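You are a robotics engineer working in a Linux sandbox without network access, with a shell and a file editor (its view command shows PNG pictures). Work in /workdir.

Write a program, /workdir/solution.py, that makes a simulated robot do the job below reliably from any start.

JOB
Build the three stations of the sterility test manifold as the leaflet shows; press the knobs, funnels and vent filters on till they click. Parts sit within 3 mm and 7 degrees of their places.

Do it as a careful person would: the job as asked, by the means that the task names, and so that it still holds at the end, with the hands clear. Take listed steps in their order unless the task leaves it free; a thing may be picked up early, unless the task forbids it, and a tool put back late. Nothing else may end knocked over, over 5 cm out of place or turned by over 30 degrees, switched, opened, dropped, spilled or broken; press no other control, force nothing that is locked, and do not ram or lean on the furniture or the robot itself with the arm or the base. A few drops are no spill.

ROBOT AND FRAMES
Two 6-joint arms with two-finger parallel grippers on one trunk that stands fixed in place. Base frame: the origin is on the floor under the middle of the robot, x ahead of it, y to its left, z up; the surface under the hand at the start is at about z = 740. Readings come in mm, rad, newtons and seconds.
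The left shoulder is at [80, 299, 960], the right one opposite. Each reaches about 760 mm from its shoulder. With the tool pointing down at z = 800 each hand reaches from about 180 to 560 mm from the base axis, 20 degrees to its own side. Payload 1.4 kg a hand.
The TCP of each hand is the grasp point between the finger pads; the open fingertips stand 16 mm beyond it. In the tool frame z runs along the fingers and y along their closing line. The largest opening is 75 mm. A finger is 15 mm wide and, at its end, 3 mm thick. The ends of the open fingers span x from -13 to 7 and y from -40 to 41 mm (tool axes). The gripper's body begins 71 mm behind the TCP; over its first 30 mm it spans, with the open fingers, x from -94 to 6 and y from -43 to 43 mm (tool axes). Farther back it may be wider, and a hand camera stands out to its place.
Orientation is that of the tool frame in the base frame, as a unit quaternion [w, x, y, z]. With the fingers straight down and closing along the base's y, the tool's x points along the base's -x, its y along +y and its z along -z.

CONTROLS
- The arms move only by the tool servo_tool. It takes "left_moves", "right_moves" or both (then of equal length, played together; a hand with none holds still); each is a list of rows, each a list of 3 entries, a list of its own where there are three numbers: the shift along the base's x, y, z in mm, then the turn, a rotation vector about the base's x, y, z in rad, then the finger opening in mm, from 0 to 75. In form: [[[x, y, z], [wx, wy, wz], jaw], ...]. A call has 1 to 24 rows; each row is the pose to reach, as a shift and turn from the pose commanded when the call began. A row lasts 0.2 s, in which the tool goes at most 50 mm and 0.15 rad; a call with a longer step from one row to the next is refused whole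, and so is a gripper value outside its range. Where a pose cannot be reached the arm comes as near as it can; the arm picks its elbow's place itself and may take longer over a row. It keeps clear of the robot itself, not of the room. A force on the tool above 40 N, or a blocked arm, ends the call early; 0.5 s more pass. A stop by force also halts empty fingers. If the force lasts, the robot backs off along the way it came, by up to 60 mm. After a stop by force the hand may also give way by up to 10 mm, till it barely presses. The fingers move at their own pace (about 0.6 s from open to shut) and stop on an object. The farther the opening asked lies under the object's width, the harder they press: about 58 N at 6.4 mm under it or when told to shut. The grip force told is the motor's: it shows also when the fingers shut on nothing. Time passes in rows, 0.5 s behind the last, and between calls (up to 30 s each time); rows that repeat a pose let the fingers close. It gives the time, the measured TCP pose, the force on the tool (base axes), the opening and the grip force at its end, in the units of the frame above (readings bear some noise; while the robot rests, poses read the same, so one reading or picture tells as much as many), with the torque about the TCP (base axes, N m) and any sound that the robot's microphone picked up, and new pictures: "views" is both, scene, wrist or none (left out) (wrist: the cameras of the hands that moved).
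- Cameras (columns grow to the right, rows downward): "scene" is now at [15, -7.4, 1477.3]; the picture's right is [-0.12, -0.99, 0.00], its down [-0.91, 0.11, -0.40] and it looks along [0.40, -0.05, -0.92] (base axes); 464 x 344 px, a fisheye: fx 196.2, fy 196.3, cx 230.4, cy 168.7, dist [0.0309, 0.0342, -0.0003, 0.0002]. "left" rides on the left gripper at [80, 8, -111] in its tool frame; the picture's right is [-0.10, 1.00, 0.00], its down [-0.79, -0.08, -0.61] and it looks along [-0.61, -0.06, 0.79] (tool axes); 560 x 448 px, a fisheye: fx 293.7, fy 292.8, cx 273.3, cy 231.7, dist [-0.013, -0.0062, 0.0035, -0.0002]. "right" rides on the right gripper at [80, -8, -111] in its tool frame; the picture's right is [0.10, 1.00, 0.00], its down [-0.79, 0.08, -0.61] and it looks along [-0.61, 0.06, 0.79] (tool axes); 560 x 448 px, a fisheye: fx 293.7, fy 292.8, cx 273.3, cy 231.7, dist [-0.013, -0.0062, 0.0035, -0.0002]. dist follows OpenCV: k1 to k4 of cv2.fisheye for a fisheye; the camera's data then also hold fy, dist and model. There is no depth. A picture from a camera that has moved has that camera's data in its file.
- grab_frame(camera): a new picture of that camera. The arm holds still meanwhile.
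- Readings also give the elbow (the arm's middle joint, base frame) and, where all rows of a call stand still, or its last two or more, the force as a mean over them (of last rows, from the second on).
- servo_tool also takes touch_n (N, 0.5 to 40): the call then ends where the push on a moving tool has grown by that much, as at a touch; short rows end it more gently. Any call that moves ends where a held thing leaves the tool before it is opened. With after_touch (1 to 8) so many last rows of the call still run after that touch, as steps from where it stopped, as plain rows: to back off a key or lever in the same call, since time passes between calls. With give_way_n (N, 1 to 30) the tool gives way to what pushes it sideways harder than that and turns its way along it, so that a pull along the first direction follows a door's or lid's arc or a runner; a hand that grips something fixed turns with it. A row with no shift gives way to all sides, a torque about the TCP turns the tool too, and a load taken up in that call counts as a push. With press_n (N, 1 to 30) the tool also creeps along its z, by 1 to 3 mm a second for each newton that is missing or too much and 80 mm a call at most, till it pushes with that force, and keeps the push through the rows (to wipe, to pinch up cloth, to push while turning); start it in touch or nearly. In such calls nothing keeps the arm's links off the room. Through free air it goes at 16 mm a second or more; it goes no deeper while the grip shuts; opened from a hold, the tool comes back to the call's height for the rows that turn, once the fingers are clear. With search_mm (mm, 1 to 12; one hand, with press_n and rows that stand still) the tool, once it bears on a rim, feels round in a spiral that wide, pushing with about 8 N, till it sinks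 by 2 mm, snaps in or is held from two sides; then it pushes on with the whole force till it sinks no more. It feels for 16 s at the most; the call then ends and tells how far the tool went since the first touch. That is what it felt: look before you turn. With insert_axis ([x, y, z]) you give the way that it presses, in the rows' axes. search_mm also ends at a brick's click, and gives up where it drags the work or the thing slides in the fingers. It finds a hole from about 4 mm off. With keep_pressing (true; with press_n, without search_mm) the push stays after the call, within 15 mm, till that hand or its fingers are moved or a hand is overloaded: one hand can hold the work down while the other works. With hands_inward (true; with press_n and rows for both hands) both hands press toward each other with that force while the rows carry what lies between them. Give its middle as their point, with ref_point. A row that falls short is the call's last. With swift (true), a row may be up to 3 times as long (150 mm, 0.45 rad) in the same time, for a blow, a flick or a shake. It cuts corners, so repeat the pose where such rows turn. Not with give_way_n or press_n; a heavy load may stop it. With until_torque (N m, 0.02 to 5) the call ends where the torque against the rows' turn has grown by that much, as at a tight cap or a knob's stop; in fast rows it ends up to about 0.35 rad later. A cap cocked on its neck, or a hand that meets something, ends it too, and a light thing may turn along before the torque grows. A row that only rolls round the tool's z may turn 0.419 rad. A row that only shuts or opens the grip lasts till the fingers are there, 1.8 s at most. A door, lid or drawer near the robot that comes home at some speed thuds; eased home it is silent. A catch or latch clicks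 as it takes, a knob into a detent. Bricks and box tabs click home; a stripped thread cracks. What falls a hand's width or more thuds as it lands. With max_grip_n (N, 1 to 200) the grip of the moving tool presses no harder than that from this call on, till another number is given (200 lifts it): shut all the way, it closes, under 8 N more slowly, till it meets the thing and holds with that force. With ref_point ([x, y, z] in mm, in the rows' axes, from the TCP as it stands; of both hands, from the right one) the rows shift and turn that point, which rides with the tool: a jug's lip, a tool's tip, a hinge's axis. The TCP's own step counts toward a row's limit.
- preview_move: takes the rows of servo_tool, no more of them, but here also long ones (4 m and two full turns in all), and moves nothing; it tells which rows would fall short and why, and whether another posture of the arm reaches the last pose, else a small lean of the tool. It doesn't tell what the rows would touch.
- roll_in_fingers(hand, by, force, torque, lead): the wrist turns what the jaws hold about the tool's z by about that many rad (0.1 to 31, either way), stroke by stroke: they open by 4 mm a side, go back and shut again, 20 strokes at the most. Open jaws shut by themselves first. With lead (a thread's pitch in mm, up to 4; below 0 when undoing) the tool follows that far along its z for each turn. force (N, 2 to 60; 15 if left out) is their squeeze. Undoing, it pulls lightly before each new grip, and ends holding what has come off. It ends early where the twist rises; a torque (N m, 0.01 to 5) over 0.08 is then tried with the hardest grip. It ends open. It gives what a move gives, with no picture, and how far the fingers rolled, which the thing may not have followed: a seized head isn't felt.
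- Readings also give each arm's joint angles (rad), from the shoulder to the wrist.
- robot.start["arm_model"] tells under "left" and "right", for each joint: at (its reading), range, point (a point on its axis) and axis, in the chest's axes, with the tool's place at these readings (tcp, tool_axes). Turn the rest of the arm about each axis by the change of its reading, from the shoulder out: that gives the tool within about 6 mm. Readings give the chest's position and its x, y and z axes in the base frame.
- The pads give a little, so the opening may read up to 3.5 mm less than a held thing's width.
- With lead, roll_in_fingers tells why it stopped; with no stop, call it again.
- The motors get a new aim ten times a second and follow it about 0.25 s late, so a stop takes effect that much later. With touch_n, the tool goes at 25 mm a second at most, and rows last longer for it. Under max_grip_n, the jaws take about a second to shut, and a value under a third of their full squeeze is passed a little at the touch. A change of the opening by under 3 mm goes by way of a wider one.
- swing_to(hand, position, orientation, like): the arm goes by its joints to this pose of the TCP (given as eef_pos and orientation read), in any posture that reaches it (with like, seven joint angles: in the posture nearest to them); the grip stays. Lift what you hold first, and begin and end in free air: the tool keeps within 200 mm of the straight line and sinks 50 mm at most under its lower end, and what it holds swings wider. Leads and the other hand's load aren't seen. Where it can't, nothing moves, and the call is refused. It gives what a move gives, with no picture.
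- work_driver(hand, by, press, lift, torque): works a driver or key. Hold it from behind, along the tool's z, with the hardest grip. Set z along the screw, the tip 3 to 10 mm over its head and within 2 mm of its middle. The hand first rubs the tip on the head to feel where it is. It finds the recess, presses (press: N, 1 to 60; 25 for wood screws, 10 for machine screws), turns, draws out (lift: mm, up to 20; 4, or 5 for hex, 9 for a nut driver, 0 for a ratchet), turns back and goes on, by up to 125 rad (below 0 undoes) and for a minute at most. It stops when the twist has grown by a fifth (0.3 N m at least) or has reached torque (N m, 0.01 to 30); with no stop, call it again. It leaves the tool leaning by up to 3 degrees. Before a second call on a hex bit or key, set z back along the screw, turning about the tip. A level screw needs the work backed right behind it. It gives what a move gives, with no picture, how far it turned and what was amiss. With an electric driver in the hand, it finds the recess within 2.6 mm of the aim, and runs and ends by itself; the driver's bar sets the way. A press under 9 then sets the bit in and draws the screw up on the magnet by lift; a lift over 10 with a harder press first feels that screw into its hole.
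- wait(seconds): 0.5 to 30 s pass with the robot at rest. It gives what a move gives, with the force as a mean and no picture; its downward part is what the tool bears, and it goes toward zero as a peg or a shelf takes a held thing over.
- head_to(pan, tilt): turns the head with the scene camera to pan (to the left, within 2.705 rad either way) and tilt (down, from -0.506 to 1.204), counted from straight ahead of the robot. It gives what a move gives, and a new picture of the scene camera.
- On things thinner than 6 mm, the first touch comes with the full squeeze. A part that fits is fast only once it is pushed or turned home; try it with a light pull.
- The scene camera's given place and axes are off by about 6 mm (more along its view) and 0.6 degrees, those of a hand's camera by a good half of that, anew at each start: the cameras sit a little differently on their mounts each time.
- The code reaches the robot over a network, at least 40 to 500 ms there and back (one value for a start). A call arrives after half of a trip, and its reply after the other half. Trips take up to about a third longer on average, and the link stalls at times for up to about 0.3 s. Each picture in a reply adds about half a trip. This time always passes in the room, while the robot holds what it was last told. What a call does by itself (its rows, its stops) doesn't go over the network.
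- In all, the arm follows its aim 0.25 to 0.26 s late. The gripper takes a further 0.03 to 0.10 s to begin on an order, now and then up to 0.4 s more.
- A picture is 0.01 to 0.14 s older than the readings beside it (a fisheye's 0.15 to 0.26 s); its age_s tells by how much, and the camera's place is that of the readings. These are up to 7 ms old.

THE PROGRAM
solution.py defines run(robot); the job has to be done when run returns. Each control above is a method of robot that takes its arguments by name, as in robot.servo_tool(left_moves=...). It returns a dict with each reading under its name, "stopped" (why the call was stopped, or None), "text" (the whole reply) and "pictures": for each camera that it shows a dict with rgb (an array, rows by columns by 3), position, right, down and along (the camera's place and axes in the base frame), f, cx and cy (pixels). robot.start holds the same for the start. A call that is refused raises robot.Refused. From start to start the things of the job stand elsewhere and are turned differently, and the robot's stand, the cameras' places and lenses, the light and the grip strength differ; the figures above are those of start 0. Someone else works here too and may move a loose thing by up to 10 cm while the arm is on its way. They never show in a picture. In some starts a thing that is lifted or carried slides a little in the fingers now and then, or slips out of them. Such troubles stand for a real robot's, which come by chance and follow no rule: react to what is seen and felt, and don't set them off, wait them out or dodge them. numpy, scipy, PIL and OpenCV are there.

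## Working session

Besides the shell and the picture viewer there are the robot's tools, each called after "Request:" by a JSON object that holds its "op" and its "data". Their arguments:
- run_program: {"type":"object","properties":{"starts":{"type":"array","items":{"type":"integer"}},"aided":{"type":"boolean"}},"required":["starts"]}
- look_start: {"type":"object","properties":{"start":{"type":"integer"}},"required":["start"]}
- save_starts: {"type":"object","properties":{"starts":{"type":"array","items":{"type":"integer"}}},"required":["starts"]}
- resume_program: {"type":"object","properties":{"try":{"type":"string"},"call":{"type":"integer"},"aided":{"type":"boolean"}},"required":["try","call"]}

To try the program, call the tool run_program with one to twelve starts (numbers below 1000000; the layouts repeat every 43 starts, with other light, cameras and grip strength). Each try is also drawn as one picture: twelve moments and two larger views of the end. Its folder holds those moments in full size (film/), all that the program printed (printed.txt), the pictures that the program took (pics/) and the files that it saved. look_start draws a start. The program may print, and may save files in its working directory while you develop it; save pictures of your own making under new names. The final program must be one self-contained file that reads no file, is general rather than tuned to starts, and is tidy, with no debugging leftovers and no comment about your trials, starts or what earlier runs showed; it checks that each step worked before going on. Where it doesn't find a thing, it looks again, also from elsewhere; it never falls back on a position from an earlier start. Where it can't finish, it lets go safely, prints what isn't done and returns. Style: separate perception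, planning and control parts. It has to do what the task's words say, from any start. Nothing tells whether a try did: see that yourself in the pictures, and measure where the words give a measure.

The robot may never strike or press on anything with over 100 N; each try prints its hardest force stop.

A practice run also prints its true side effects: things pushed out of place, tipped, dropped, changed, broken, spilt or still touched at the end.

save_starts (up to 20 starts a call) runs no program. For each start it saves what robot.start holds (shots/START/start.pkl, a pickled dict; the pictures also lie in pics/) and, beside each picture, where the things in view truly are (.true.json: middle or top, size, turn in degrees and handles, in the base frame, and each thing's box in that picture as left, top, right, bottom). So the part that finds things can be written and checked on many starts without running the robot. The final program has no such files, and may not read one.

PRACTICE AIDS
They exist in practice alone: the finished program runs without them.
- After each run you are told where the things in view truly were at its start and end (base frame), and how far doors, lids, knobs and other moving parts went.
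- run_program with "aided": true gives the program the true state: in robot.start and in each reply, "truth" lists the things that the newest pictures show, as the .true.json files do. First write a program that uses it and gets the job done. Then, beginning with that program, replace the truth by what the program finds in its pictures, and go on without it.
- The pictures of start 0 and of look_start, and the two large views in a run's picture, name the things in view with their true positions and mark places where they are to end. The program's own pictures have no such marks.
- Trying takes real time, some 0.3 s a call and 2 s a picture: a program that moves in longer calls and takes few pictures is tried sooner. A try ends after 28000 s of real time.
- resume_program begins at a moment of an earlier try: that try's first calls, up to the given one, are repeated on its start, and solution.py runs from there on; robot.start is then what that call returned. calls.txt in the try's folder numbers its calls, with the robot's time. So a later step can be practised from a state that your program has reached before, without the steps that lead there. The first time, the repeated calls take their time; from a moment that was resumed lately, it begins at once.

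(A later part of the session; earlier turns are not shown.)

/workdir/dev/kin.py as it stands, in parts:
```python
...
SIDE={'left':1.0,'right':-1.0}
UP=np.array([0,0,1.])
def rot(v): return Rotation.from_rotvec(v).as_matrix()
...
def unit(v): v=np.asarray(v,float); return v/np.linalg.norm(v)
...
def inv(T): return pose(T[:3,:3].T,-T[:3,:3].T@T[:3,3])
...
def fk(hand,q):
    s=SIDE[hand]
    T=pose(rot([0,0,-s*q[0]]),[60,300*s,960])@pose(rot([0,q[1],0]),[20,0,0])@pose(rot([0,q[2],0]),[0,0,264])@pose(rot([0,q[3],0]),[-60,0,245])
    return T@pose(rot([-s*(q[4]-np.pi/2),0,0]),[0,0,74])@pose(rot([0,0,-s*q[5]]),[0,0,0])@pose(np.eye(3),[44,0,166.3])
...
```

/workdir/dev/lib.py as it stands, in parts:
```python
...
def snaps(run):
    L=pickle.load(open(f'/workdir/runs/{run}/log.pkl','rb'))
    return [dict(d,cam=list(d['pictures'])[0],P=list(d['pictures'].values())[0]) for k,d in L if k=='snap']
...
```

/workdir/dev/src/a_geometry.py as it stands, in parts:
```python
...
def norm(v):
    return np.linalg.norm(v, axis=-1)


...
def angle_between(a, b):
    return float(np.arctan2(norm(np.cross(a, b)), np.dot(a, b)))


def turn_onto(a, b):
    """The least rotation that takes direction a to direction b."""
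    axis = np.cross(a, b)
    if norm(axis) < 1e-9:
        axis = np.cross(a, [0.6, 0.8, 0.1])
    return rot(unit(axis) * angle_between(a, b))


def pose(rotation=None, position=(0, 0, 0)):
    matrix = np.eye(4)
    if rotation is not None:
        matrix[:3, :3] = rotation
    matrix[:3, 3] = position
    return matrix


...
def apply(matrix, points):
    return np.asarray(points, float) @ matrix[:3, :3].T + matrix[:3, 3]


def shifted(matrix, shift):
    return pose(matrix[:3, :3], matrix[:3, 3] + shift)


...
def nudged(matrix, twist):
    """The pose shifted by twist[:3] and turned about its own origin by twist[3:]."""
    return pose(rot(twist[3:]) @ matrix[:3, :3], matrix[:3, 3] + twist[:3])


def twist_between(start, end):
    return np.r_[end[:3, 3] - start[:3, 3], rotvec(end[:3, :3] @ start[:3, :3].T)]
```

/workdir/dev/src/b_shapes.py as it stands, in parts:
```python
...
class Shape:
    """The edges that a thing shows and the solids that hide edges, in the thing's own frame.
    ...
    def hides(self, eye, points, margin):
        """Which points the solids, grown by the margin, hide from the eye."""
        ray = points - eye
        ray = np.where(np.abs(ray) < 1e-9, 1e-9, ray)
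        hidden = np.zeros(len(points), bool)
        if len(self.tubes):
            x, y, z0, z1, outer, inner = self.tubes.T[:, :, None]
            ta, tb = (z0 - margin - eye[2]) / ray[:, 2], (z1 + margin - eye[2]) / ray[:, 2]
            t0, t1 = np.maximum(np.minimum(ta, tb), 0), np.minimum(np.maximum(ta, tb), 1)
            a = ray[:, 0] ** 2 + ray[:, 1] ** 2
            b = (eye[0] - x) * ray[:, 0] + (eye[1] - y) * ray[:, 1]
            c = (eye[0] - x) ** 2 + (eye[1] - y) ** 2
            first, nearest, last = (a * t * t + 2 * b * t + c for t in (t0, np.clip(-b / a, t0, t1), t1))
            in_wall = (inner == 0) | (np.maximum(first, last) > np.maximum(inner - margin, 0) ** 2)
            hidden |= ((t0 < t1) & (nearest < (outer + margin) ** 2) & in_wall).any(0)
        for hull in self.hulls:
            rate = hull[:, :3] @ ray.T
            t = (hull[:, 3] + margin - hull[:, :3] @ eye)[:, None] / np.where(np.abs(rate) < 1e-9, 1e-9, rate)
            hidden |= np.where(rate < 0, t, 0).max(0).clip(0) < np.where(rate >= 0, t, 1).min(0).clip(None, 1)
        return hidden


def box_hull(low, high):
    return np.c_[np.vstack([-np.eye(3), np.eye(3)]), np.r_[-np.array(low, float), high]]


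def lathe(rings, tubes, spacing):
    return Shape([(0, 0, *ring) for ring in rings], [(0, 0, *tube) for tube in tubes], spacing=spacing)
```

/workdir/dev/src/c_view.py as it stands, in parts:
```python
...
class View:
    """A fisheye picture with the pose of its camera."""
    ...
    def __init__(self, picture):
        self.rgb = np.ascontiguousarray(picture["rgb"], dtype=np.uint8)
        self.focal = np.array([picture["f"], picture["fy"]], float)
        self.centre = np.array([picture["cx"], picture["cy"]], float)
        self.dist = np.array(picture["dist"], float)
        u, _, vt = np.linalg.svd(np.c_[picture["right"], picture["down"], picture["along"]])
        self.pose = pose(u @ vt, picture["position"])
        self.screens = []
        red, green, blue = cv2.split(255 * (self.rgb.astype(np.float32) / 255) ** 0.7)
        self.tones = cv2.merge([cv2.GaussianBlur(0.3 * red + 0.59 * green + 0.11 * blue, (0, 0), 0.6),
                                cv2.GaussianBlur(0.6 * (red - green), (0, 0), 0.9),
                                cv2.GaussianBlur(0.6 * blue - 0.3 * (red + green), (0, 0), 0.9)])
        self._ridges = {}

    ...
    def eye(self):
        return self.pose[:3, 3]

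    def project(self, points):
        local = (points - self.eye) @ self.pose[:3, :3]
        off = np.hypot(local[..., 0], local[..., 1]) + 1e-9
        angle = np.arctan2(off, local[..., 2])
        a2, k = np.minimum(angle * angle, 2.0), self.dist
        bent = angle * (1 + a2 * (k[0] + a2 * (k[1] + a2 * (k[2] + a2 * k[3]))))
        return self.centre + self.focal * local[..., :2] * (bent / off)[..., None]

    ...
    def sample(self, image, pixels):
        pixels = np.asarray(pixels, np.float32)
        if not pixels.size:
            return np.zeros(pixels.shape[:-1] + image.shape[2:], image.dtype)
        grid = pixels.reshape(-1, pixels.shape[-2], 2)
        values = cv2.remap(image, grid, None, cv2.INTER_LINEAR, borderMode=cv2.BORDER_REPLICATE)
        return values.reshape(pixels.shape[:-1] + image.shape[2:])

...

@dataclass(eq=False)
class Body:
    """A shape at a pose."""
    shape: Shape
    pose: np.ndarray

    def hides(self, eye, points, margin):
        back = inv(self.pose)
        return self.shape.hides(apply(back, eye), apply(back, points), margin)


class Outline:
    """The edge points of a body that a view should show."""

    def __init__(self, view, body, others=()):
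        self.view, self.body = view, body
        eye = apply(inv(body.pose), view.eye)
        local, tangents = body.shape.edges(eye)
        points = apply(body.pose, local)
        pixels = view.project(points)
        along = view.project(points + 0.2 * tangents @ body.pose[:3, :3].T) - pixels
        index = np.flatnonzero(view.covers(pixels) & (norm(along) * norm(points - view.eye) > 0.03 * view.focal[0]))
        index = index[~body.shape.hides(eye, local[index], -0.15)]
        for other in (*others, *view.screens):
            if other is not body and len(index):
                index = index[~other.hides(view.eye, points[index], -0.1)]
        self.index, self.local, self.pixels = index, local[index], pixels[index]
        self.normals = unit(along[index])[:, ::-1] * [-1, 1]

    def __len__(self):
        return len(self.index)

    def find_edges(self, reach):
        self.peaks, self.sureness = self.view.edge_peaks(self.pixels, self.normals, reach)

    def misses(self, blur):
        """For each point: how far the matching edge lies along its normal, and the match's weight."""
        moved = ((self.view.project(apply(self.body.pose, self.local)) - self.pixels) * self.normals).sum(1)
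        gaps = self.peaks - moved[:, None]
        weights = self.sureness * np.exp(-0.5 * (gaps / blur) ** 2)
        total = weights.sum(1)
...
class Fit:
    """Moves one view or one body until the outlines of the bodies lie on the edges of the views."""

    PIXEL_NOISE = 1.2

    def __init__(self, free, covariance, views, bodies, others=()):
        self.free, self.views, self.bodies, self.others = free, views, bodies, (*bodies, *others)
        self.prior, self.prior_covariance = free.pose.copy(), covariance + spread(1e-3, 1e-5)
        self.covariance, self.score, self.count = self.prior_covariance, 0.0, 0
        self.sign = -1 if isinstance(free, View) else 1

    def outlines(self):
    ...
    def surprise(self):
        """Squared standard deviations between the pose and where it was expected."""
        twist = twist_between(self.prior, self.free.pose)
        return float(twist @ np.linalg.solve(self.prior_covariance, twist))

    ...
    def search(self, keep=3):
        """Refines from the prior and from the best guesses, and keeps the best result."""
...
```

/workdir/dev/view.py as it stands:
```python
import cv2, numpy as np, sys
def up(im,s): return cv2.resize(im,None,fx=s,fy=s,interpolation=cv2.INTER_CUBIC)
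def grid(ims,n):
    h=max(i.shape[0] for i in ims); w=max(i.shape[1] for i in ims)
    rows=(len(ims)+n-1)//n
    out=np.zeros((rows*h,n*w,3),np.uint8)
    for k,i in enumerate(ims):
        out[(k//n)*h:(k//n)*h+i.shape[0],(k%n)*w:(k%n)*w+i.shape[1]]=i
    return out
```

```bash
cd /workdir/dev/src; python3 - <<'E'
s=open('b_shapes.py').read()
s=s.replace('''        return hidden


def box_hull''','''        return hidden

    def distance(self, points):
        """Distance of points from the solids, with bores counted as filled."""
        nearest = np.full(points.shape[:-1], np.inf)
        for x, y, z0, z1, outer, _ in self.tubes:
            out = np.hypot(points[..., 0] - x, points[..., 1] - y) - outer
            over = np.abs(points[..., 2] - (z0 + z1) / 2) - (z1 - z0) / 2
            nearest = np.minimum(nearest, np.where((out > 0) & (over > 0), np.hypot(out, over), np.maximum(out, over)))
        for hull in self.hulls:
            nearest = np.minimum(nearest, (points @ hull[:, :3].T - hull[:, 3]).max(-1))
        return nearest


@dataclass(eq=False)
class Body:
    """A shape at a pose."""
    shape: Shape
    pose: np.ndarray

    @property
    def place(self):
        return self.pose[:3, 3]

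    @property
    def axis(self):
        return self.pose[:3, 2]

    def hides(self, eye, points, margin):
        back = inv(self.pose)
        return self.shape.hides(apply(back, eye), apply(back, points), margin)

    def distance(self, points):
        return self.shape.distance(apply(inv(self.pose), points))


def box_hull''')
s+='''

@dataclass(eq=False)
class Kind:
    """A sort of part. Its frame has the origin in the middle of its lower end and z along its axis."""
    name: str
    shape: Shape
    radius: float   # of the band that the fingers hold
    middle: float   # height of the middle of that band
    hold: float     # height at which fingers from above pinch it
    seat: tuple     # y and z of its origin in the manifold's frame once it is mounted
    depth: float    # how far it enters its seat
    clicks: bool


class Part(Body):
    """One of the parts to be mounted."""

    def __init__(self, kind, at):
        super().__init__(kind.shape, at)
        self.kind = kind

    @property
    def centre(self):
        return self.place + self.kind.middle * self.axis

    @property
    def tilt(self):
        return angle_between(self.axis, UP)


KNOB = Kind("valve knob", lathe(
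    [(31, 10.15), (29, 12.15), (15.3, 12.15), (0.5, 5.2)],
    [(0, 15.3, 5.7, 0), (15.3, 29, 12.15, 0), (29, 31, 10.15, 0)], 1.2),
    radius=12.15, middle=22.5, hold=22.5, seat=(-47.7, 30.0), depth=15.0, clicks=True)
BASE = Kind("filter base", lathe(
    [(37, 24), (37, 20.4), (33, 20.4), (28.5, 24), (28.5, 27.5), (20, 27.5), (0.5, 7.25)],
    [(0, 20, 7.75, 0), (20, 28.5, 27.5, 0), (28.5, 33, 24, 0), (33, 37, 24, 20.4)], 2.5),
    radius=27.5, middle=24.2, hold=22.5, seat=(10.7, 32.0), depth=20.0, clicks=False)
MEMBRANE = Kind("membrane disc", lathe(
    [(14, 17.3), (13, 19.7), (0, 19.7)],
    [(0, 13, 19.7, 0), (13, 14, 17.3, 0)], 1.5),
    radius=19.7, middle=7.0, hold=11.0, seat=(10.7, 65.0), depth=4.0, clicks=False)
FUNNEL = Kind("filter funnel", lathe(
    [(68, 27.5), (68, 24.7), (8.6, 27.5), (0, 27.5)],
    [(0, 8.6, 27.5, 24.7), (8.6, 68, 27.5, 24.7)], 2.0),
    radius=27.5, middle=34.0, hold=46.0, seat=(10.7, 60.5), depth=8.5, clicks=True)
LID = Kind("funnel lid", lathe(
    [(0, 24), (7.5, 27.3), (15.6, 27.3), (16.6, 6.3), (25, 6.3), (24.5, 2.7)],
    [(0, 7.5, 24, 0), (7.5, 15.6, 27.3, 0), (16.6, 25, 6.3, 2.7)], 1.5),
    radius=27.3, middle=11.5, hold=13.0, seat=(10.7, 121.0), depth=7.5, clicks=False)
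VENT = Kind("vent filter", lathe(
    [(8.85, 14), (16.4, 14), (17.5, 11), (17.5, 3.3), (24, 3.3)],
    [(0, 8.85, 2.6, 0), (8.85, 16.4, 14, 0), (17.5, 24, 3.3, 0)], 1.2),
    radius=14.0, middle=12.6, hold=11.7, seat=(10.7, 137.5), depth=8.5, clicks=True)
KINDS = (KNOB, BASE, MEMBRANE, FUNNEL, LID, VENT)
SITS_ON = {MEMBRANE: BASE, FUNNEL: BASE, LID: FUNNEL, VENT: LID}
STATIONS = (-85.7, 0.0, 85.7)
SOCKETS = ((10.7, 52.0, 15.0, 8.2, 1.6), (-47.7, 45.1, 11.56, 5.94, 0.3))  # y, top, radius, bore, chamfer


def rectangle(left, right, front, back, height, corner=0.0):
    return ([((x, front + corner, height), (x, back - corner, height)) for x in (left, right)]
            + [((left + corner, y, height), (right - corner, y, height)) for y in (front, back)])


def manifold_shape():
    rings, tubes = [], []
    for x, (y, top, radius, bore, chamfer) in itertools.product(STATIONS, SOCKETS):
        rings += [(x, y, top, radius), (x, y, 28, radius), (x, y, top, bore + chamfer), (x, y, top - chamfer, bore)]
        tubes.append((x, y, 28, top, radius, bore + chamfer))
    lines = (rectangle(-125, 125, -65.5, 43, 0) + rectangle(-125, 125, -65.5, 43, 26.6)
             + rectangle(-123.6, 123.6, -64.1, 41.6, 28))
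    hulls = [box_hull((-125, -65.5, 0), (125, 43, 26.6)), box_hull((-123.6, -64.1, 0), (123.6, 41.6, 28)),
             box_hull((94, 43, 6), (108, 67, 21))]
    return Shape(rings, tubes, lines, hulls, 2.5)


def board_shape(rows):
    """A board with rows of three holders, each row given as x, top, radius and bore."""
    rings, tubes = [], []
    for (x, top, radius, bore), y in itertools.product(rows, (-85, 0, 85)):
        rings += [(x, y, top, radius), (x, y, top, bore), (x, y, 6, radius)]
        tubes.append((x, y, 6, top, radius, bore))
    lines = rectangle(-125, 125, -119.5, 119.5, 6, 12) + rectangle(-125, 125, -119.5, 119.5, 0, 12)
    return Shape(rings, tubes, lines, [box_hull((-125, -119.5, 0), (125, 119.5, 6))], 3.5)


MANIFOLD = manifold_shape()
BOARDS = {"left": board_shape([(-75, 22, 9.7, 6.6), (85.7, 27, 11.7, 8.1)]), "right": board_shape([(-75.5, 15, 6, 3)])}


def gripper_shape(side, opening):
    """The fingers and the gripper's body in the tool frame."""
    lines, hulls = [], [box_hull((-94, -50, -200), (8, 50, -60))]
    for finger in (-1, 1):
        mirror, shift = np.array([1, finger * side, 1]), np.array([0, opening / 2, 0])
        heel = -68.6 if finger > 0 else -61.45
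        edges = [((6.34, 3.56, 10), (6.34, 7.09, -10)), ((6.34, 7.09, -10), (6.34, 23, -48.3)),
                 ((-13.58, 0, 8), (-43.64, 0, -38)), ((6.34, 23, heel), (-25, 23, heel))]
        lines += list((np.array(edges + 3 * [((5.91, 0, 16.89), (5.91, 2.5, 16.89))]) + shift) * mirror)
        for outer, low, high in (((0, 0.985, 0.174, 5.24), -10, 16.89), ((0, 0.924, 0.384, 2.71), -60, -10)):
            faces = np.array([outer, (0, 1, 0, 23), (0, -1, 0, 0), (1, 0, 0, 6.34), (-0.837, 0, 0.547, 15.74),
                              (0, 0, -1, -low), (0, 0, 1, high)])
            hulls.append(np.c_[faces[:, :3] * mirror, faces[:, 3] + faces[:, :3] @ shift])
    return Shape(lines=lines, spacing=1.0), Shape(hulls=hulls)
'''
open('b_shapes.py','w').write(s)
s=open('c_view.py').read()
a=s.index('@dataclass(eq=False)\nclass Body');b=s.index('class Outline')
s=s[:a]+s[b:]
open('c_view.py','w').write(s)
E
cd ..; python3 f2.py | head -3; cat > g1.py <<'E'
import os; os.environ['OPENBLAS_NUM_THREADS']='1'
from lib import *
D=[d for d in pickle.load(open('ba4.pkl','rb')) if d['run']=='005_start0'];S=snaps('005_start0');ims=[]
for d in D:
    if d['i'] in (25,31,20,21):
        v=View(S[d['i']]['P']);v.pose=d['cam'];M=d['man']
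        g=np.stack(np.meshgrid(np.arange(60,140,.2),np.arange(90,20,-.2),[14.]),-1)[:,:,0]
        ims.append(v.sample(v.rgb,v.project(apply(M,g)))[:,:,::-1])
cv2.imwrite('../v/a.png',grid(ims,4))
E
python3 g1.py
```

```text
0.6726043576139945 0.07281109595724346 {'ztip': 16.89, 'xtip': 5.91, 'ttip': 2.68, 't1': 7.09, 't2': 23.01, 'xf': 6.34, 'x0': -13.58, 'x1': -43.64, 'zr': -61.45, 'xr': -30.0, 'zc': -68.59, 'zb': -48.31, 'rack': -34.0, 'zrack': -64.78}
[-0.05 -0.54  3.22  0.1  -0.   -0.03] [-0.13  1.05  1.98 -0.26 -0.   -0.15] [2.6  2.14 2.94 0.24 0.18 0.16]
2 [ 6.58 -3.75 -2.89  0.01 -0.06  0.03] [ 6.53 -3.67 -2.97  0.04 -0.03  0.05]
```

View /workdir/v/a.png

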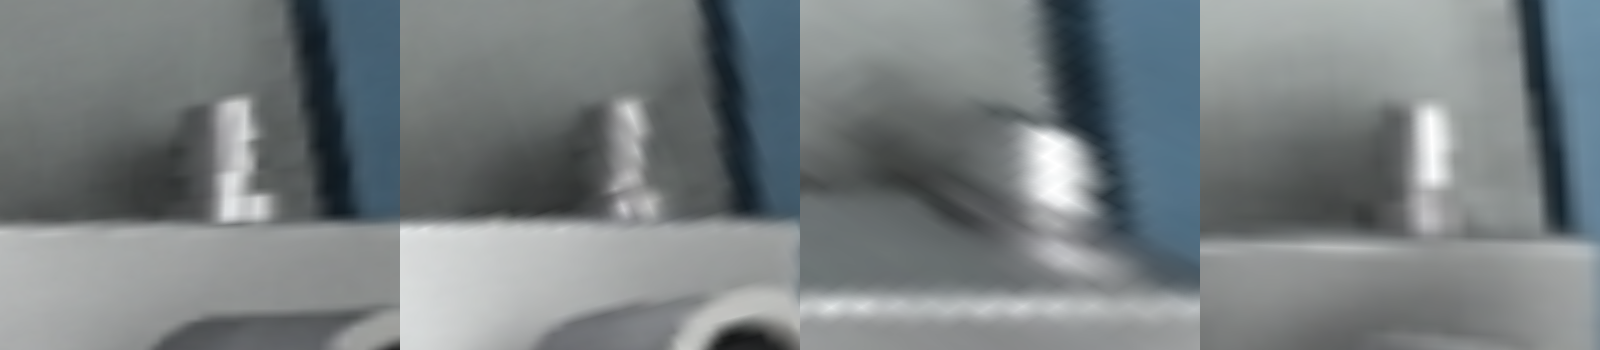

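```bash
cd /workdir/dev/src; python3 - <<'E'
s=open('b_shapes.py').read()
s=s.replace("box_hull((94, 43, 6), (108, 67, 21))","box_hull((98, 43, 8), (112, 69, 20))")
for a,b in (("hold=22.5, seat=(-47.7","hold=21.5, seat=(-47.7"),("hold=22.5","hold=22.0"),("hold=11.0","hold=9.5"),("hold=13.0","hold=12.0"),("hold=11.7","hold=11.0")): s=s.replace(a,b)
s=s[:s.index('def gripper_shape')]+'''def gripper_shapes(side, opening):
    """The edges of the fingers, and the solids of the gripper, in the tool frame."""
    lines, hulls = [], [box_hull((-94, -50, -200), (8, 50, -63))]
    for finger in (-1, 1):
        mirror, shift = np.array([1, finger * side, 1]), np.array([0, opening / 2, 0])
        heel = -71.2 if finger > 0 else -64.05
        edges = [((6.34, 3.56, 7.4), (6.34, 7.09, -12.6)), ((6.34, 7.09, -12.6), (6.34, 23, -50.9)),
                 ((-13.58, 0, 5.4), (-43.64, 0, -40.6)), ((6.34, 23, heel), (-25, 23, heel))]
        lines += list((np.array(edges + 3 * [((5.91, 0, 14.3), (5.91, 2.5, 14.3))]) + shift) * mirror)
        for outer, low, high in (((0, 0.985, 0.174, 4.8), -12.6, 14.3), ((0, 0.924, 0.384, 1.7), heel, -12.6)):
            faces = np.array([outer, (0, 1, 0, 23), (0, -1, 0, 0), (1, 0, 0, 6.34), (-0.837, 0, 0.547, 14.3),
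                              (0, 0, -1, -low), (0, 0, 1, high)])
            hulls.append(np.c_[faces[:, :3] * mirror, faces[:, 3] + faces[:, :3] @ shift])
    return Shape(lines=lines, spacing=1.0), Shape(hulls=hulls)
'''
open('b_shapes.py','w').write(s)
E
cat > e_arm.py <<'E'
# ======================================================================================
# Planning: the arms' kinematics
# ======================================================================================

DOWN = np.diag([-1.0, 1.0, -1.0])


def facing(heading, lean):
    """The tool's orientation with the fingers leaning from straight down toward a heading."""
    return rot(heading * UP) @ rot([0, -lean, 0]) @ DOWN


class Arm:
    """One arm as its motors read it, with the small errors by which the true hand differs from that."""

    LINKS = np.array([(60, 300, 960), (20, 0, 0), (0, 0, 264), (-60, 0, 245), (0, 0, 74), (0, 0, 0), (44, 0, 166.3)])
    LOW = np.array([-2.58, -1.536, 0.45, -1.536, 0.035, -2.059])
    HIGH = np.array([2.58, 2.059, 3.054, 1.536, 3.107, 2.059])
    ZERO = np.array([0, 0, 0, 0, np.pi / 2, 0])
    ERROR_SIZES = np.array([(6.5, 6.5, 6.5, 0.45, 0.45, 0.3), (0.5, 0.5, 0.5, 0.15, 0.5, 0.15),
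                            (0.5, 0.5, 1.5, 0.15, 0.35, 0.15), (0.5, 0.5, 1.5, 0.15, 2.6, 0.15),
                            (0.5, 0.5, 1.3, 1.3, 0.15, 0.15), (0.5, 0.5, 0.5, 0.15, 0.15, 1.9),
                            (1.0, 1.0, 1.0, 0.25, 0.25, 0.25)]) * [1, 1, 1, DEG, DEG, DEG]

    def __init__(self, name):
        self.name, self.side = name, SIDE[name]
        side = self.side
        self.links = self.LINKS * [1, side, 1]
        self.axes = np.array([(0, 0, -side), (0, 1, 0), (0, 1, 0), (0, 1, 0), (-side, 0, 0), (0, 0, -side), (0, 0, 0)])
        self.errors = np.zeros((7, 6))
        along = unit([-0.609, -0.06 * side, 0.791])
        down = unit(np.cross(along, [-0.098 * side, 0.995, 0]))
        self.camera = pose(np.c_[np.cross(down, along), down, along], [80.4, 8.2 * side, -111.1])

    def frames(self, joints, errors):
        """The frames in which the six joints turn, and the tool frame."""
        frame, found = pose(), []
        for link, error, axis, angle in zip(self.links, errors, self.axes, np.r_[joints - self.ZERO, 0]):
            found.append(frame @ pose(rot(error[3:]), link + error[:3]))
            frame = found[-1] @ pose(rot(axis * angle))
        return found

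    def as_read(self, joints):
        return self.frames(joints, 0 * self.errors)[-1]

    def tool(self, joints):
        return self.frames(joints, self.errors)[-1]

    def error_slopes(self, joints, point):
        """The twist of the hand about a point for a change of each error."""
        columns = []
        for frame in self.frames(joints, self.errors):
            axes = frame[:3, :3].T
            columns += [np.c_[axes, 0 * axes], np.c_[np.cross(axes, point - frame[:3, 3]), axes]]
        return np.vstack(columns).T

    def jacobian(self, joints, point):
        return np.einsum("ijk,jk->ij", self.error_slopes(joints, point).reshape(6, 7, 6)[:, :6, 3:], self.axes[:6])

    def solve_as_read(self, poses):
        """The joint angles of an error-free arm for any number of tool poses."""
        x, z = poses[..., :3, 0], poses[..., :3, 2]
        wrist = poses[..., :3, 3] - 44 * x - 166.3 * z - self.links[0]
        out = unit(wrist * [1, 1, 0])
        across = np.cross(UP, out)
        pitch = np.arctan2((z * out).sum(-1), z[..., 2]) % (2 * np.pi)
        swing = np.arcsin((z * across).sum(-1).clip(-1, 1))
        far, high = norm(wrist[..., :2]) - 74 * np.sin(pitch) - 20, wrist[..., 2] - 74 * np.cos(pitch)
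        upper, fore = 264.0, np.hypot(245, 60)
        bend = np.arccos(((far ** 2 + high ** 2 - upper ** 2 - fore ** 2) / (2 * upper * fore)).clip(-1, 1))
        shoulder = np.arctan2(far, high) - np.arctan2(fore * np.sin(bend), upper + fore * np.cos(bend))
        elbow = bend + np.arctan2(60, 245)
        roll = np.arctan2((x * across).sum(-1), (poses[..., :3, 1] * across).sum(-1))
        return np.stack([-self.side * np.arctan2(out[..., 1], out[..., 0]), shoulder, elbow, pitch - shoulder - elbow,
                         np.pi / 2 + self.side * swing, -self.side * roll], -1)

    def solve_roughly(self, poses):
        """The joint readings for any number of true tool poses, allowing for the largest errors only."""
        foot = pose(None, self.links[0]) @ inv(self.frames(self.ZERO, self.errors)[0])
        return self.solve_as_read(foot @ poses) - np.r_[0, (self.errors[1:6, 3:] * self.axes[1:6]).sum(1)]

    def solve(self, goal):
        """The joint readings that bring the true tool to a pose, or as near as the joints allow."""
        joints = self.within_limits(self.solve_roughly(goal))
        for _ in range(3):
            now = self.tool(joints)
            joints = self.within_limits(joints + np.linalg.solve(self.jacobian(joints, now[:3, 3]), twist_between(now, goal)))
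        return joints

    def within_limits(self, joints):
        return np.clip(joints, self.LOW + 0.005, self.HIGH - 0.005)

    def leeway(self, joints):
        return np.minimum(joints - self.LOW, self.HIGH - joints).min(-1)
E
cd ..; cat > k1.py <<'E'
from lib import *
import kin
for h in SIDE:
    a=Arm(h);q=np.array([.3,.5,1.2,.4,1.0,.7]);print(a.solve_as_read(a.as_read(q)),np.abs(a.as_read(q)-kin.fk(h,q)).max())
    a.errors=np.random.default_rng(0).standard_normal((7,6))*a.ERROR_SIZES
    t=time.time();print((a.solve_roughly(a.tool(q))-q)*1e3,(a.solve(a.tool(q))-q)*1e3,time.time()-t)
E
python3 k1.py; grep PV ../runs/006_start2/printed.txt | cut -c1-150 | sed 's/left hand would fall short://' | awk '{print $2,$3,$4,$5,$6,$7}' | tr '\n' ';'
```

```text
[0.3 0.5 1.2 0.4 1.  0.7] 1.1368683772161603e-13
[ -3.31 -12.73  29.52 -27.54 -11.14  -1.05] [-0.  0. -0.  0. -0. -0.] 0.00262451171875
[0.3 0.5 1.2 0.4 1.  0.7] 1.1368683772161603e-13
[  4.99 -10.29  19.32  -9.55  19.6    6.43] [ 0.  0. -0.  0.  0. -0.] 0.002643108367919922
0 0 420 760 row 16,;0 0 420 800 row 16,;0 0 420 850 row 16,;0 0 420 900 row 22,;0 0 150 760 row 16,;0 0 150 800 row 16,;0 0 150 850 row 16,;0 0 150 900 every row;0 30 420 760 row 2,;0 30 420 800 row 2,;0 30 420 850 row 15,;0 30 420 900 row 19,;0 30 150 760 row 2,;0 30 150 800 row 2,;0 30 150 850 row 15,;0 30 150 900 every row;60 0 420 760 row 13,;60 0 420 800 row 13,;60 0 420 850 row 13,;60 0 420 900 row 18,;60 0 150 760 row 11,;60 0 150 800 row 11,;60 0 150 850 row 12,;60 0 150 900 row 20,;-60 20 420 760 row 10,;-60 20 420 800 row 10,;-60 20 420 850 row 12,;-60 20 420 900 row 17,;-60 20 150 760 row 9,;-60 20 150 800 row 10,;-60 20 150 850 row 12,;-60 20 150 900 row 15,;-100 0 420 760 row 3,;-100 0 420 800 row 3,;-100 0 420 850 row 3,;-100 0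 420 900 row 3,;-100 0 150 760 row 9,;-100 0 150 800 row 9,;-100 0 150 850 row 12,;-100 0 150 900 every row;
```

```bash
cd /workdir/dev/src; python3 - <<'E'
s=open('e_arm.py').read()
s=s.replace("(0, 0, 74), (0, 0, 0), (44, 0, 166.3)])","(0, 0, 74), (0, 0, 0),\n                      (44, 0, 166.3), (0, 0, 0)])")
s=s.replace("(1.0, 1.0, 1.0, 0.25, 0.25, 0.25)]) *","(1.0, 1.0, 1.0, 0.25, 0.25, 0.25), (0.9, 0.9, 0.9, 0.15, 0.15, 0.15)]\n                           ) *")
s=s.replace("(-side, 0, 0), (0, 0, -side), (0, 0, 0)])","(-side, 0, 0), (0, 0, -side)])")
s=s.replace("np.zeros((7, 6))","np.zeros((8, 6))")
s=s.replace('''        for link, error, axis, angle in zip(self.links, errors, self.axes, np.r_[joints - self.ZERO, 0]):
''','''        turns = np.vstack([self.axes * (joints - self.ZERO)[:, None], np.zeros((2, 3))])
        for link, error, turn in zip(self.links, errors, turns):
''').replace("rot(axis * angle)","rot(turn)").replace("reshape(6, 7, 6)","reshape(6, 8, 6)").replace("self.axes[:6]","self.axes").replace("self.axes[1:6]","self.axes[1:]")
s=s.replace('''differs from that."""
''','''differs from that.

    There is an error twist before each joint, one of the tool, and a last one for the play of the moment.
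    """
''')
open('d_arm.py','w').write(s)
import os;os.remove('e_arm.py')
E
cat > f_world.py <<'E'
# ======================================================================================
# Perception: what stands where
# ======================================================================================


class World:
    """Where the things are, and a Kalman filter over the arms' errors and the manifold's place."""

    def __init__(self, arms):
        self.arms = arms
        self.manifold = Body(MANIFOLD, pose(None, (400, 0, TABLE)))
        self.boards, self.scenery, self.loose, self.mounted = [], [], [], []
        sizes = np.r_[Arm.ERROR_SIZES.ravel(), Arm.ERROR_SIZES.ravel(), 10, 10, 3 * DEG]
        self.covariance = np.diag(sizes ** 2)
        self.drift = np.diag(np.r_[0.03 * sizes[:-3], 0.3, 0.3, 0.1 * DEG] ** 2)

    def seated(self, kind, station):
        return Part(kind, self.manifold.pose @ pose(None, (station, *kind.seat)))

    def built(self):
        return [self.manifold] + [self.seated(*seat) for seat in self.mounted]

    def things(self):
        return self.built() + self.boards + self.scenery + self.loose

    def register(self, view, slack=0.0):
        """Fits a hand's view to the manifold, which may have moved by the slack, and learns from the result."""
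        arm, centre = view.arm, self.manifold.place
        columns = 48 * self.arms.index(arm) + np.arange(48)
        covariance = self.covariance + self.drift
        covariance[columns[-6:]] = covariance[:, columns[-6:]] = arm.errors[-1] = 0
        covariance[columns[-6:], columns[-6:]] = Arm.ERROR_SIZES[-1] ** 2
        covariance[-3:, -3:] += np.diag([slack, slack, slack / 120]) ** 2
        view.pose = arm.tool(view.joints) @ arm.camera
        slopes = np.zeros((6, len(covariance)))
        slopes[:, columns] = arm.error_slopes(view.joints, view.eye)
        slopes[:, -3:] = -np.c_[np.eye(6)[:, :2], np.r_[np.cross(UP, view.eye - centre), UP]]
        built = self.built()
        firm = [body for body in built if body.shape not in (MEMBRANE.shape, LID.shape, VENT.shape)]
        fit = Fit(view, slopes @ covariance @ slopes.T, [view], firm, built + self.loose).search()
        note(f"register pic {view.number} score {fit.score:.2f} n {fit.count} surprise {fit.surprise():.1f}", tw(twist_between(fit.prior, view.pose)))  #D
        if fit.count < 80 or fit.score < 0.36 or fit.surprise() > 45:
            view.pose = fit.prior
            return False
        gain = covariance @ slopes.T @ np.linalg.inv(fit.prior_covariance)
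        change = gain @ twist_between(fit.prior, view.pose)
        self.covariance = covariance - gain @ (fit.prior_covariance - fit.covariance) @ gain.T
        for each, errors in zip(self.arms, change[:-3].reshape(2, 8, 6)):
            each.errors += errors
        moved = nudged(self.manifold.pose, np.r_[change[-3:-1], 0, 0, 0, change[-1]])
        view.pose = moved @ inv(self.manifold.pose) @ view.pose
        self.manifold.pose = moved
        arm.errors[-1] += twist_between(pose(), inv(arm.tool(view.joints)) @ view.pose @ inv(arm.camera))
        return True
E
cat > g_plan.py <<'E'
# ======================================================================================
# Planning: grasps and paths
# ======================================================================================

LEANS = np.arange(-180, 180, 7.5) * DEG
TURNS = np.array([pose(rot(angle * UP)) for angle in np.arange(0, 360, 12) * DEG])
APPROACH = 45.0
ROBOT = Body(Shape(tubes=[(0, 0, 0, 1600, 70, 0), (60, 300, 0, 1000, 85, 0), (60, -300, 0, 1000, 85, 0)],
                   hulls=[box_hull((-400, -520, 0), (150, 520, 860))]), pose())


def hand_balls(opening):
    """Balls (x, y, z, radius) in the tool frame that fill the fingers, the gripper and its camera."""
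    balls = [(x, y, -93, 23) for x in (-72, -44, -16) for y in (-22, 22)]
    balls += [(-44, 0, -130, 38), (-44, 0, -175, 45), (35, 0, -122, 18), (84, 0, -116, 25)]
    for z, radius, back, count in ((14.4, 1.6, -6, 3), (8, 1.8, -10, 4), (0, 2.5, -15, 4), (-12, 3.6, -21, 4),
                                   (-25, 6, -27, 3), (-41, 9, -35, 3), (-59, 12, -45, 3)):
        balls += [(x, side * (opening / 2 + radius), z, radius)
                  for x in np.linspace(back, 6.3 - radius, count) for side in (-1, 1)]
    return np.array(balls)


def load_balls(kind, grip):
    """Balls in the tool frame that fill a held part."""
    balls = []
    for _, _, z0, z1, outer, _ in kind.shape.tubes:
        radius = min(outer, (z1 - z0) / 2, 8)
        balls += [(*apply(grip, ((outer - radius) * np.cos(a), (outer - radius) * np.sin(a), z)), radius)
                  for a in np.arange(0, 6.2, 20 / outer) for z in {z0 + radius, z1 - radius}]
    return np.array(balls)


def clearance(poses, balls, obstacles):
    """For each tool pose, how far the balls stay from the table and the obstacles, up to 30 mm."""
    centres = poses[:, None, :3, 3] + balls[:, :3] @ poses[:, :3, :3].transpose(0, 2, 1)
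    gaps = np.minimum((centres[..., 2] - TABLE - balls[:, 3]).min(1), 30)
    extent = norm(balls[:, :3]) + balls[:, 3]
    for body in obstacles:
        away = body.distance(poses[:, :3, 3])
        for group in (extent < 45, (extent >= 45) & (extent < 110), extent >= 110):
            near = np.flatnonzero(away - extent[group].max() < gaps)
            if len(near):
                gap = body.distance(centres[np.ix_(near, group)]) - balls[group, 3]
                gaps[near] = np.minimum(gaps[near], gap.min(1))
    return gaps


def opening_for(kind):
    return 2 * kind.radius + 13


def grasp(kind, lean):
    """The tool's pose in a part's frame, with the fingers leaning by an angle from the part's axis."""
    height = kind.middle + (kind.hold - kind.middle) * np.clip(2 * np.cos(lean), -1, 1)
    return pose(facing(0, lean), height * UP) @ pose(None, (1 - 3 * np.sin(2 * lean), 0, -11))


def backed_off(poses, distance):
    """Tool poses drawn back upward in the plane between the fingers."""
    closing, moved = poses[..., :3, 1], poses.copy()
    moved[..., :3, 3] += distance * unit(UP - closing[..., 2:] * closing)
    return moved


def rate_poses(arm, poses, opening, obstacles, raised=0.0):
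    """A cost for taking or leaving a part with the tool at each pose; infinite where it cannot be done."""
    shape, poses = poses.shape[:-2], poses.reshape(-1, 4, 4)
    joints = arm.solve_roughly(poses)
    leeway = np.minimum(arm.leeway(joints), arm.leeway(arm.solve_roughly(backed_off(poses, APPROACH))))
    slant = np.arccos(np.clip(-poses[:, 2, 2], -1, 1))
    costs = (3 * np.exp(-np.maximum(leeway, 0) / 0.15) + 0.25 * joints[:, 5] ** 2 + (slant / (40 * DEG)) ** 4
             + 3 * poses[:, 2, 1] ** 2)
    costs[(leeway < 0.05) | (slant > 70 * DEG)] = np.inf
    balls = hand_balls(opening)
    for distance, weight in ((raised, 1.5), (raised + 8, 5), (APPROACH, 2)):
        alive = np.flatnonzero(costs < np.inf)
        if len(alive):
            gaps = clearance(backed_off(poses[alive], distance), balls, obstacles)
            costs[alive] += np.where(gaps < 0.5, np.inf, weight * np.exp(-np.maximum(gaps, 0) / 5))
    return costs.reshape(shape)


def poses_around(part, grasps):
    """The tool poses for each grasp, turned to every side round the part's axis."""
    return pose(turn_onto(UP, part.axis), part.place) @ TURNS @ np.array(grasps)[:, None]


def find_path(arm, start, end, balls, obstacles):
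    """Joint waypoints from start to end that rise as far as it takes to stay clear."""
    def raised(joints, height):
        tool = shifted(arm.as_read(joints), max(0, height - arm.as_read(joints)[2, 3]) * UP)
        inward = unit((arm.links[0] - tool[:3, 3]) * [1, 1, 0])
        tries = arm.solve_as_read(np.array([shifted(tool, pull * inward) for pull in (0, 15, 30, 60, 90, 130, -30, -60)]))
        return next((each for each in tries if arm.leeway(each) > 0.004), joints)

    best, lowest = (-np.inf, None), min(arm.as_read(joints)[2, 3] for joints in (start, end))
    midway = arm.solve_as_read(pose(facing(0, 15 * DEG), arm.links[0] + (380, 0, 0)))
    midway[0] = (start[0] + end[0]) / 2
    for detour, rise in itertools.product(([], [midway]), (0, 30, 60, 90, 120, 160, 200)):
        way = np.array([start, raised(start, lowest + rise), *detour, raised(end, lowest + rise), end])
        steps = np.vstack([np.linspace(a, b, int(np.abs(b - a).max() / 0.04) + 2) for a, b in zip(way, way[1:])])
        poses = np.array([arm.tool(joints) for joints in steps])
        gaps = clearance(poses, balls, obstacles)
        gone = np.r_[0, np.cumsum(norm(np.diff(poses[:, :3, 3], axis=0)))]
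        wanted = np.minimum(22, np.minimum(gaps[0] + 0.1 * gone, gaps[-1] + 0.1 * (gone[-1] - gone)) - 3)
        spare = (gaps - wanted).min()
        if spare >= 0:
            return way
        if spare > best[0] + 1:
            best = (spare, way)
    note("no clear path", best[0])  #D
    return best[1]
E
cat > h_control.py <<'E'
# ======================================================================================
# Control: one hand
# ======================================================================================


class Setback(Exception):
    """A step did not work out."""


class Hand:
    """Moves one arm by joint waypoints. The joints are springs with friction, so it pushes by aiming beyond."""

    STIFFNESS = np.array([80, 80, 80, 10, 10, 10]) * 1000.0
    FRICTION = np.array([3.0, 6.5, 6.0, 3.0, 5.0, 3.5]) / 1000

    def __init__(self, robot, name):
        self.robot, self.name, self.arm = robot, name, Arm(name)
        self.read(robot.start)
        self.aim, self.jaw = self.joints.copy(), 75.0
        self.droop = np.zeros(6)
        self.held, self.grip = None, None

    @property
    def tool(self):
        return self.arm.tool(self.joints)

    def read(self, reply):
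        joints = np.delete(reply[f"{self.name}_joint angles"], 2)
        finer = self.arm.solve_as_read(pose(self.arm.as_read(joints)[:3, :3], reply[f"{self.name}_eef_pos"]))
        self.joints = finer if np.abs(finer - joints).max() < 0.02 else joints
        self.width = reply[f"{self.name}_grip_width"]

    def look(self):
        view = View(self.robot.grab_frame(camera=self.name)["pictures"][self.name])
        view.arm, view.joints, view.pose = self.arm, self.joints, self.tool @ self.arm.camera
        view.screens = [Body(gripper_shapes(self.arm.side, self.width)[1], inv(self.arm.camera))]
        if self.held:
            view.screens.append(Body(self.held.shape, inv(self.arm.camera) @ self.grip))
        keep_view(view, self)  #D
        return view

    def send(self, aims, **options):
        """Plays joint aims as rows and returns all that the robot said."""
        aims, said = list(aims), ""
        while aims:
            start, rows, last = self.arm.as_read(self.aim), [], np.zeros(6)
            for aim in aims[:24]:
                twist = twist_between(start, self.arm.as_read(aim))
                if rows and norm(twist[3:] - last[3:]) > 0.148:
                    break
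                rows.append([twist[:3].tolist(), twist[3:].tolist(), float(self.jaw)])
                last = twist
            reply = self.robot.servo_tool(**{f"{self.name}_moves": rows}, **options)
            self.read(reply)
            self.aim, aims, said = aims[len(rows) - 1], aims[len(rows):], said + reply["text"]
            if reply["stopped"] or any("out of reach" in key for key in reply):
                self.aim = self.joints.copy()
                raise Setback(f"the {self.name} arm stopped: {reply['stopped'] or 'out of reach'}")
        return said

    def follow(self, waypoints, speed=1.0, rest=1):
        """Goes through joint waypoints, easing in and out; speed is a share of the top speed."""
        way = np.array([self.aim, *map(self.arm.within_limits, waypoints)])
        way = np.vstack([np.linspace(a, b, int(np.abs(b - a).max() / 0.1) + 2) for a, b in zip(way, way[1:])])
        poses = [self.arm.as_read(joints) for joints in way]
        twists = np.array([twist_between(a, b) for a, b in zip(poses, poses[1:])])
        gone = np.r_[0, np.cumsum(np.maximum(norm(twists[:, :3]) / 46, norm(twists[:, 3:]) / 0.13) + 1e-9)]
        share = np.linspace(0, 1, int(1.5 * gone[-1] / speed) + 2)[1:]
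        share -= 0.5 * np.sin(2 * np.pi * share) / (2 * np.pi)
        aims = np.array([np.interp(share * gone[-1], gone, column) for column in way.T]).T
        return self.send([*aims, *[aims[-1]] * rest])

    def lead(self, start, end):
        """How far beyond its end a joint move must be aimed to get there."""
        return self.droop + self.FRICTION * np.tanh((end - start) / 0.002)

    def slide(self, goal, speed=0.3, free=True):
        """Takes the true tool straight to a pose."""
        start, twist = self.tool, twist_between(self.tool, goal)
        way = [self.joints] + [self.arm.solve(nudged(start, share * twist))
                               for share in np.linspace(0, 1, int(norm(twist[:3]) / 8) + 2)[1:]]
        said = self.follow([end + self.lead(self.joints, end) for end in way[1:]], speed)
        if free:
            self.droop += 0.3 * np.clip(way[-1] - self.joints, -0.01, 0.01)
        return said

    def settle(self, goal, tolerance, tries=4):
        """Works the last millimetres of position out against the joints' friction."""
        for _ in range(tries):
            miss = goal[:3, 3] - self.tool[:3, 3]
            note("   settle", miss)  #D
            if norm(miss * [1, 1, 0.5]) < tolerance:
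                break
            self.follow([self.arm.solve_as_read(shifted(self.arm.as_read(self.aim), np.clip(1.2 * miss, -4, 4)))])
        return goal[:3, 3] - self.tool[:3, 3]

    def bearing(self, force, point):
        """The joint aims with which the hand, as it stands, pushes with a force at a point."""
        return self.joints + self.droop + force @ self.arm.jacobian(self.joints, point)[:3] / self.STIFFNESS

    def force(self):
        """The force with which the hand pushes, from how far the joints are held off their aims."""
        torques = (self.aim - self.droop - self.joints) * self.STIFFNESS
        weights = 1 / (self.FRICTION * self.STIFFNESS + 150)
        slopes = self.arm.jacobian(self.joints, apply(self.tool, (0, 0, 15)))[:3].T
        return np.linalg.lstsq(slopes * weights[:, None], torques * weights, rcond=None)[0]

    def set_jaw(self, opening, **options):
        self.jaw = float(np.clip(opening, 0, 75))
        return self.send([self.aim] * 2, **options)
E
python3 - <<'E'
s=open('c_view.py').read()
s=s.replace('''        for other in (*others, *view.screens):
            if other is not body and len(index):
                index = index[~other.hides(view.eye, points[index], -0.1)]
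''','''        for other in others:
            if other is not body and len(index):
                index = index[~other.hides(view.eye, points[index], -0.2)]
        for screen in view.screens:
            index = index[~screen.hides(np.zeros(3), apply(inv(view.pose), points[index]), 0.3)]
''').replace("        self.screens = []\n","        self.arm, self.joints, self.screens = None, None, []\n").replace("PIXEL_NOISE = 1.2","PIXEL_NOISE = 1.6")
open('c_view.py','w').write(s)
E
```

```text
(no output)
```

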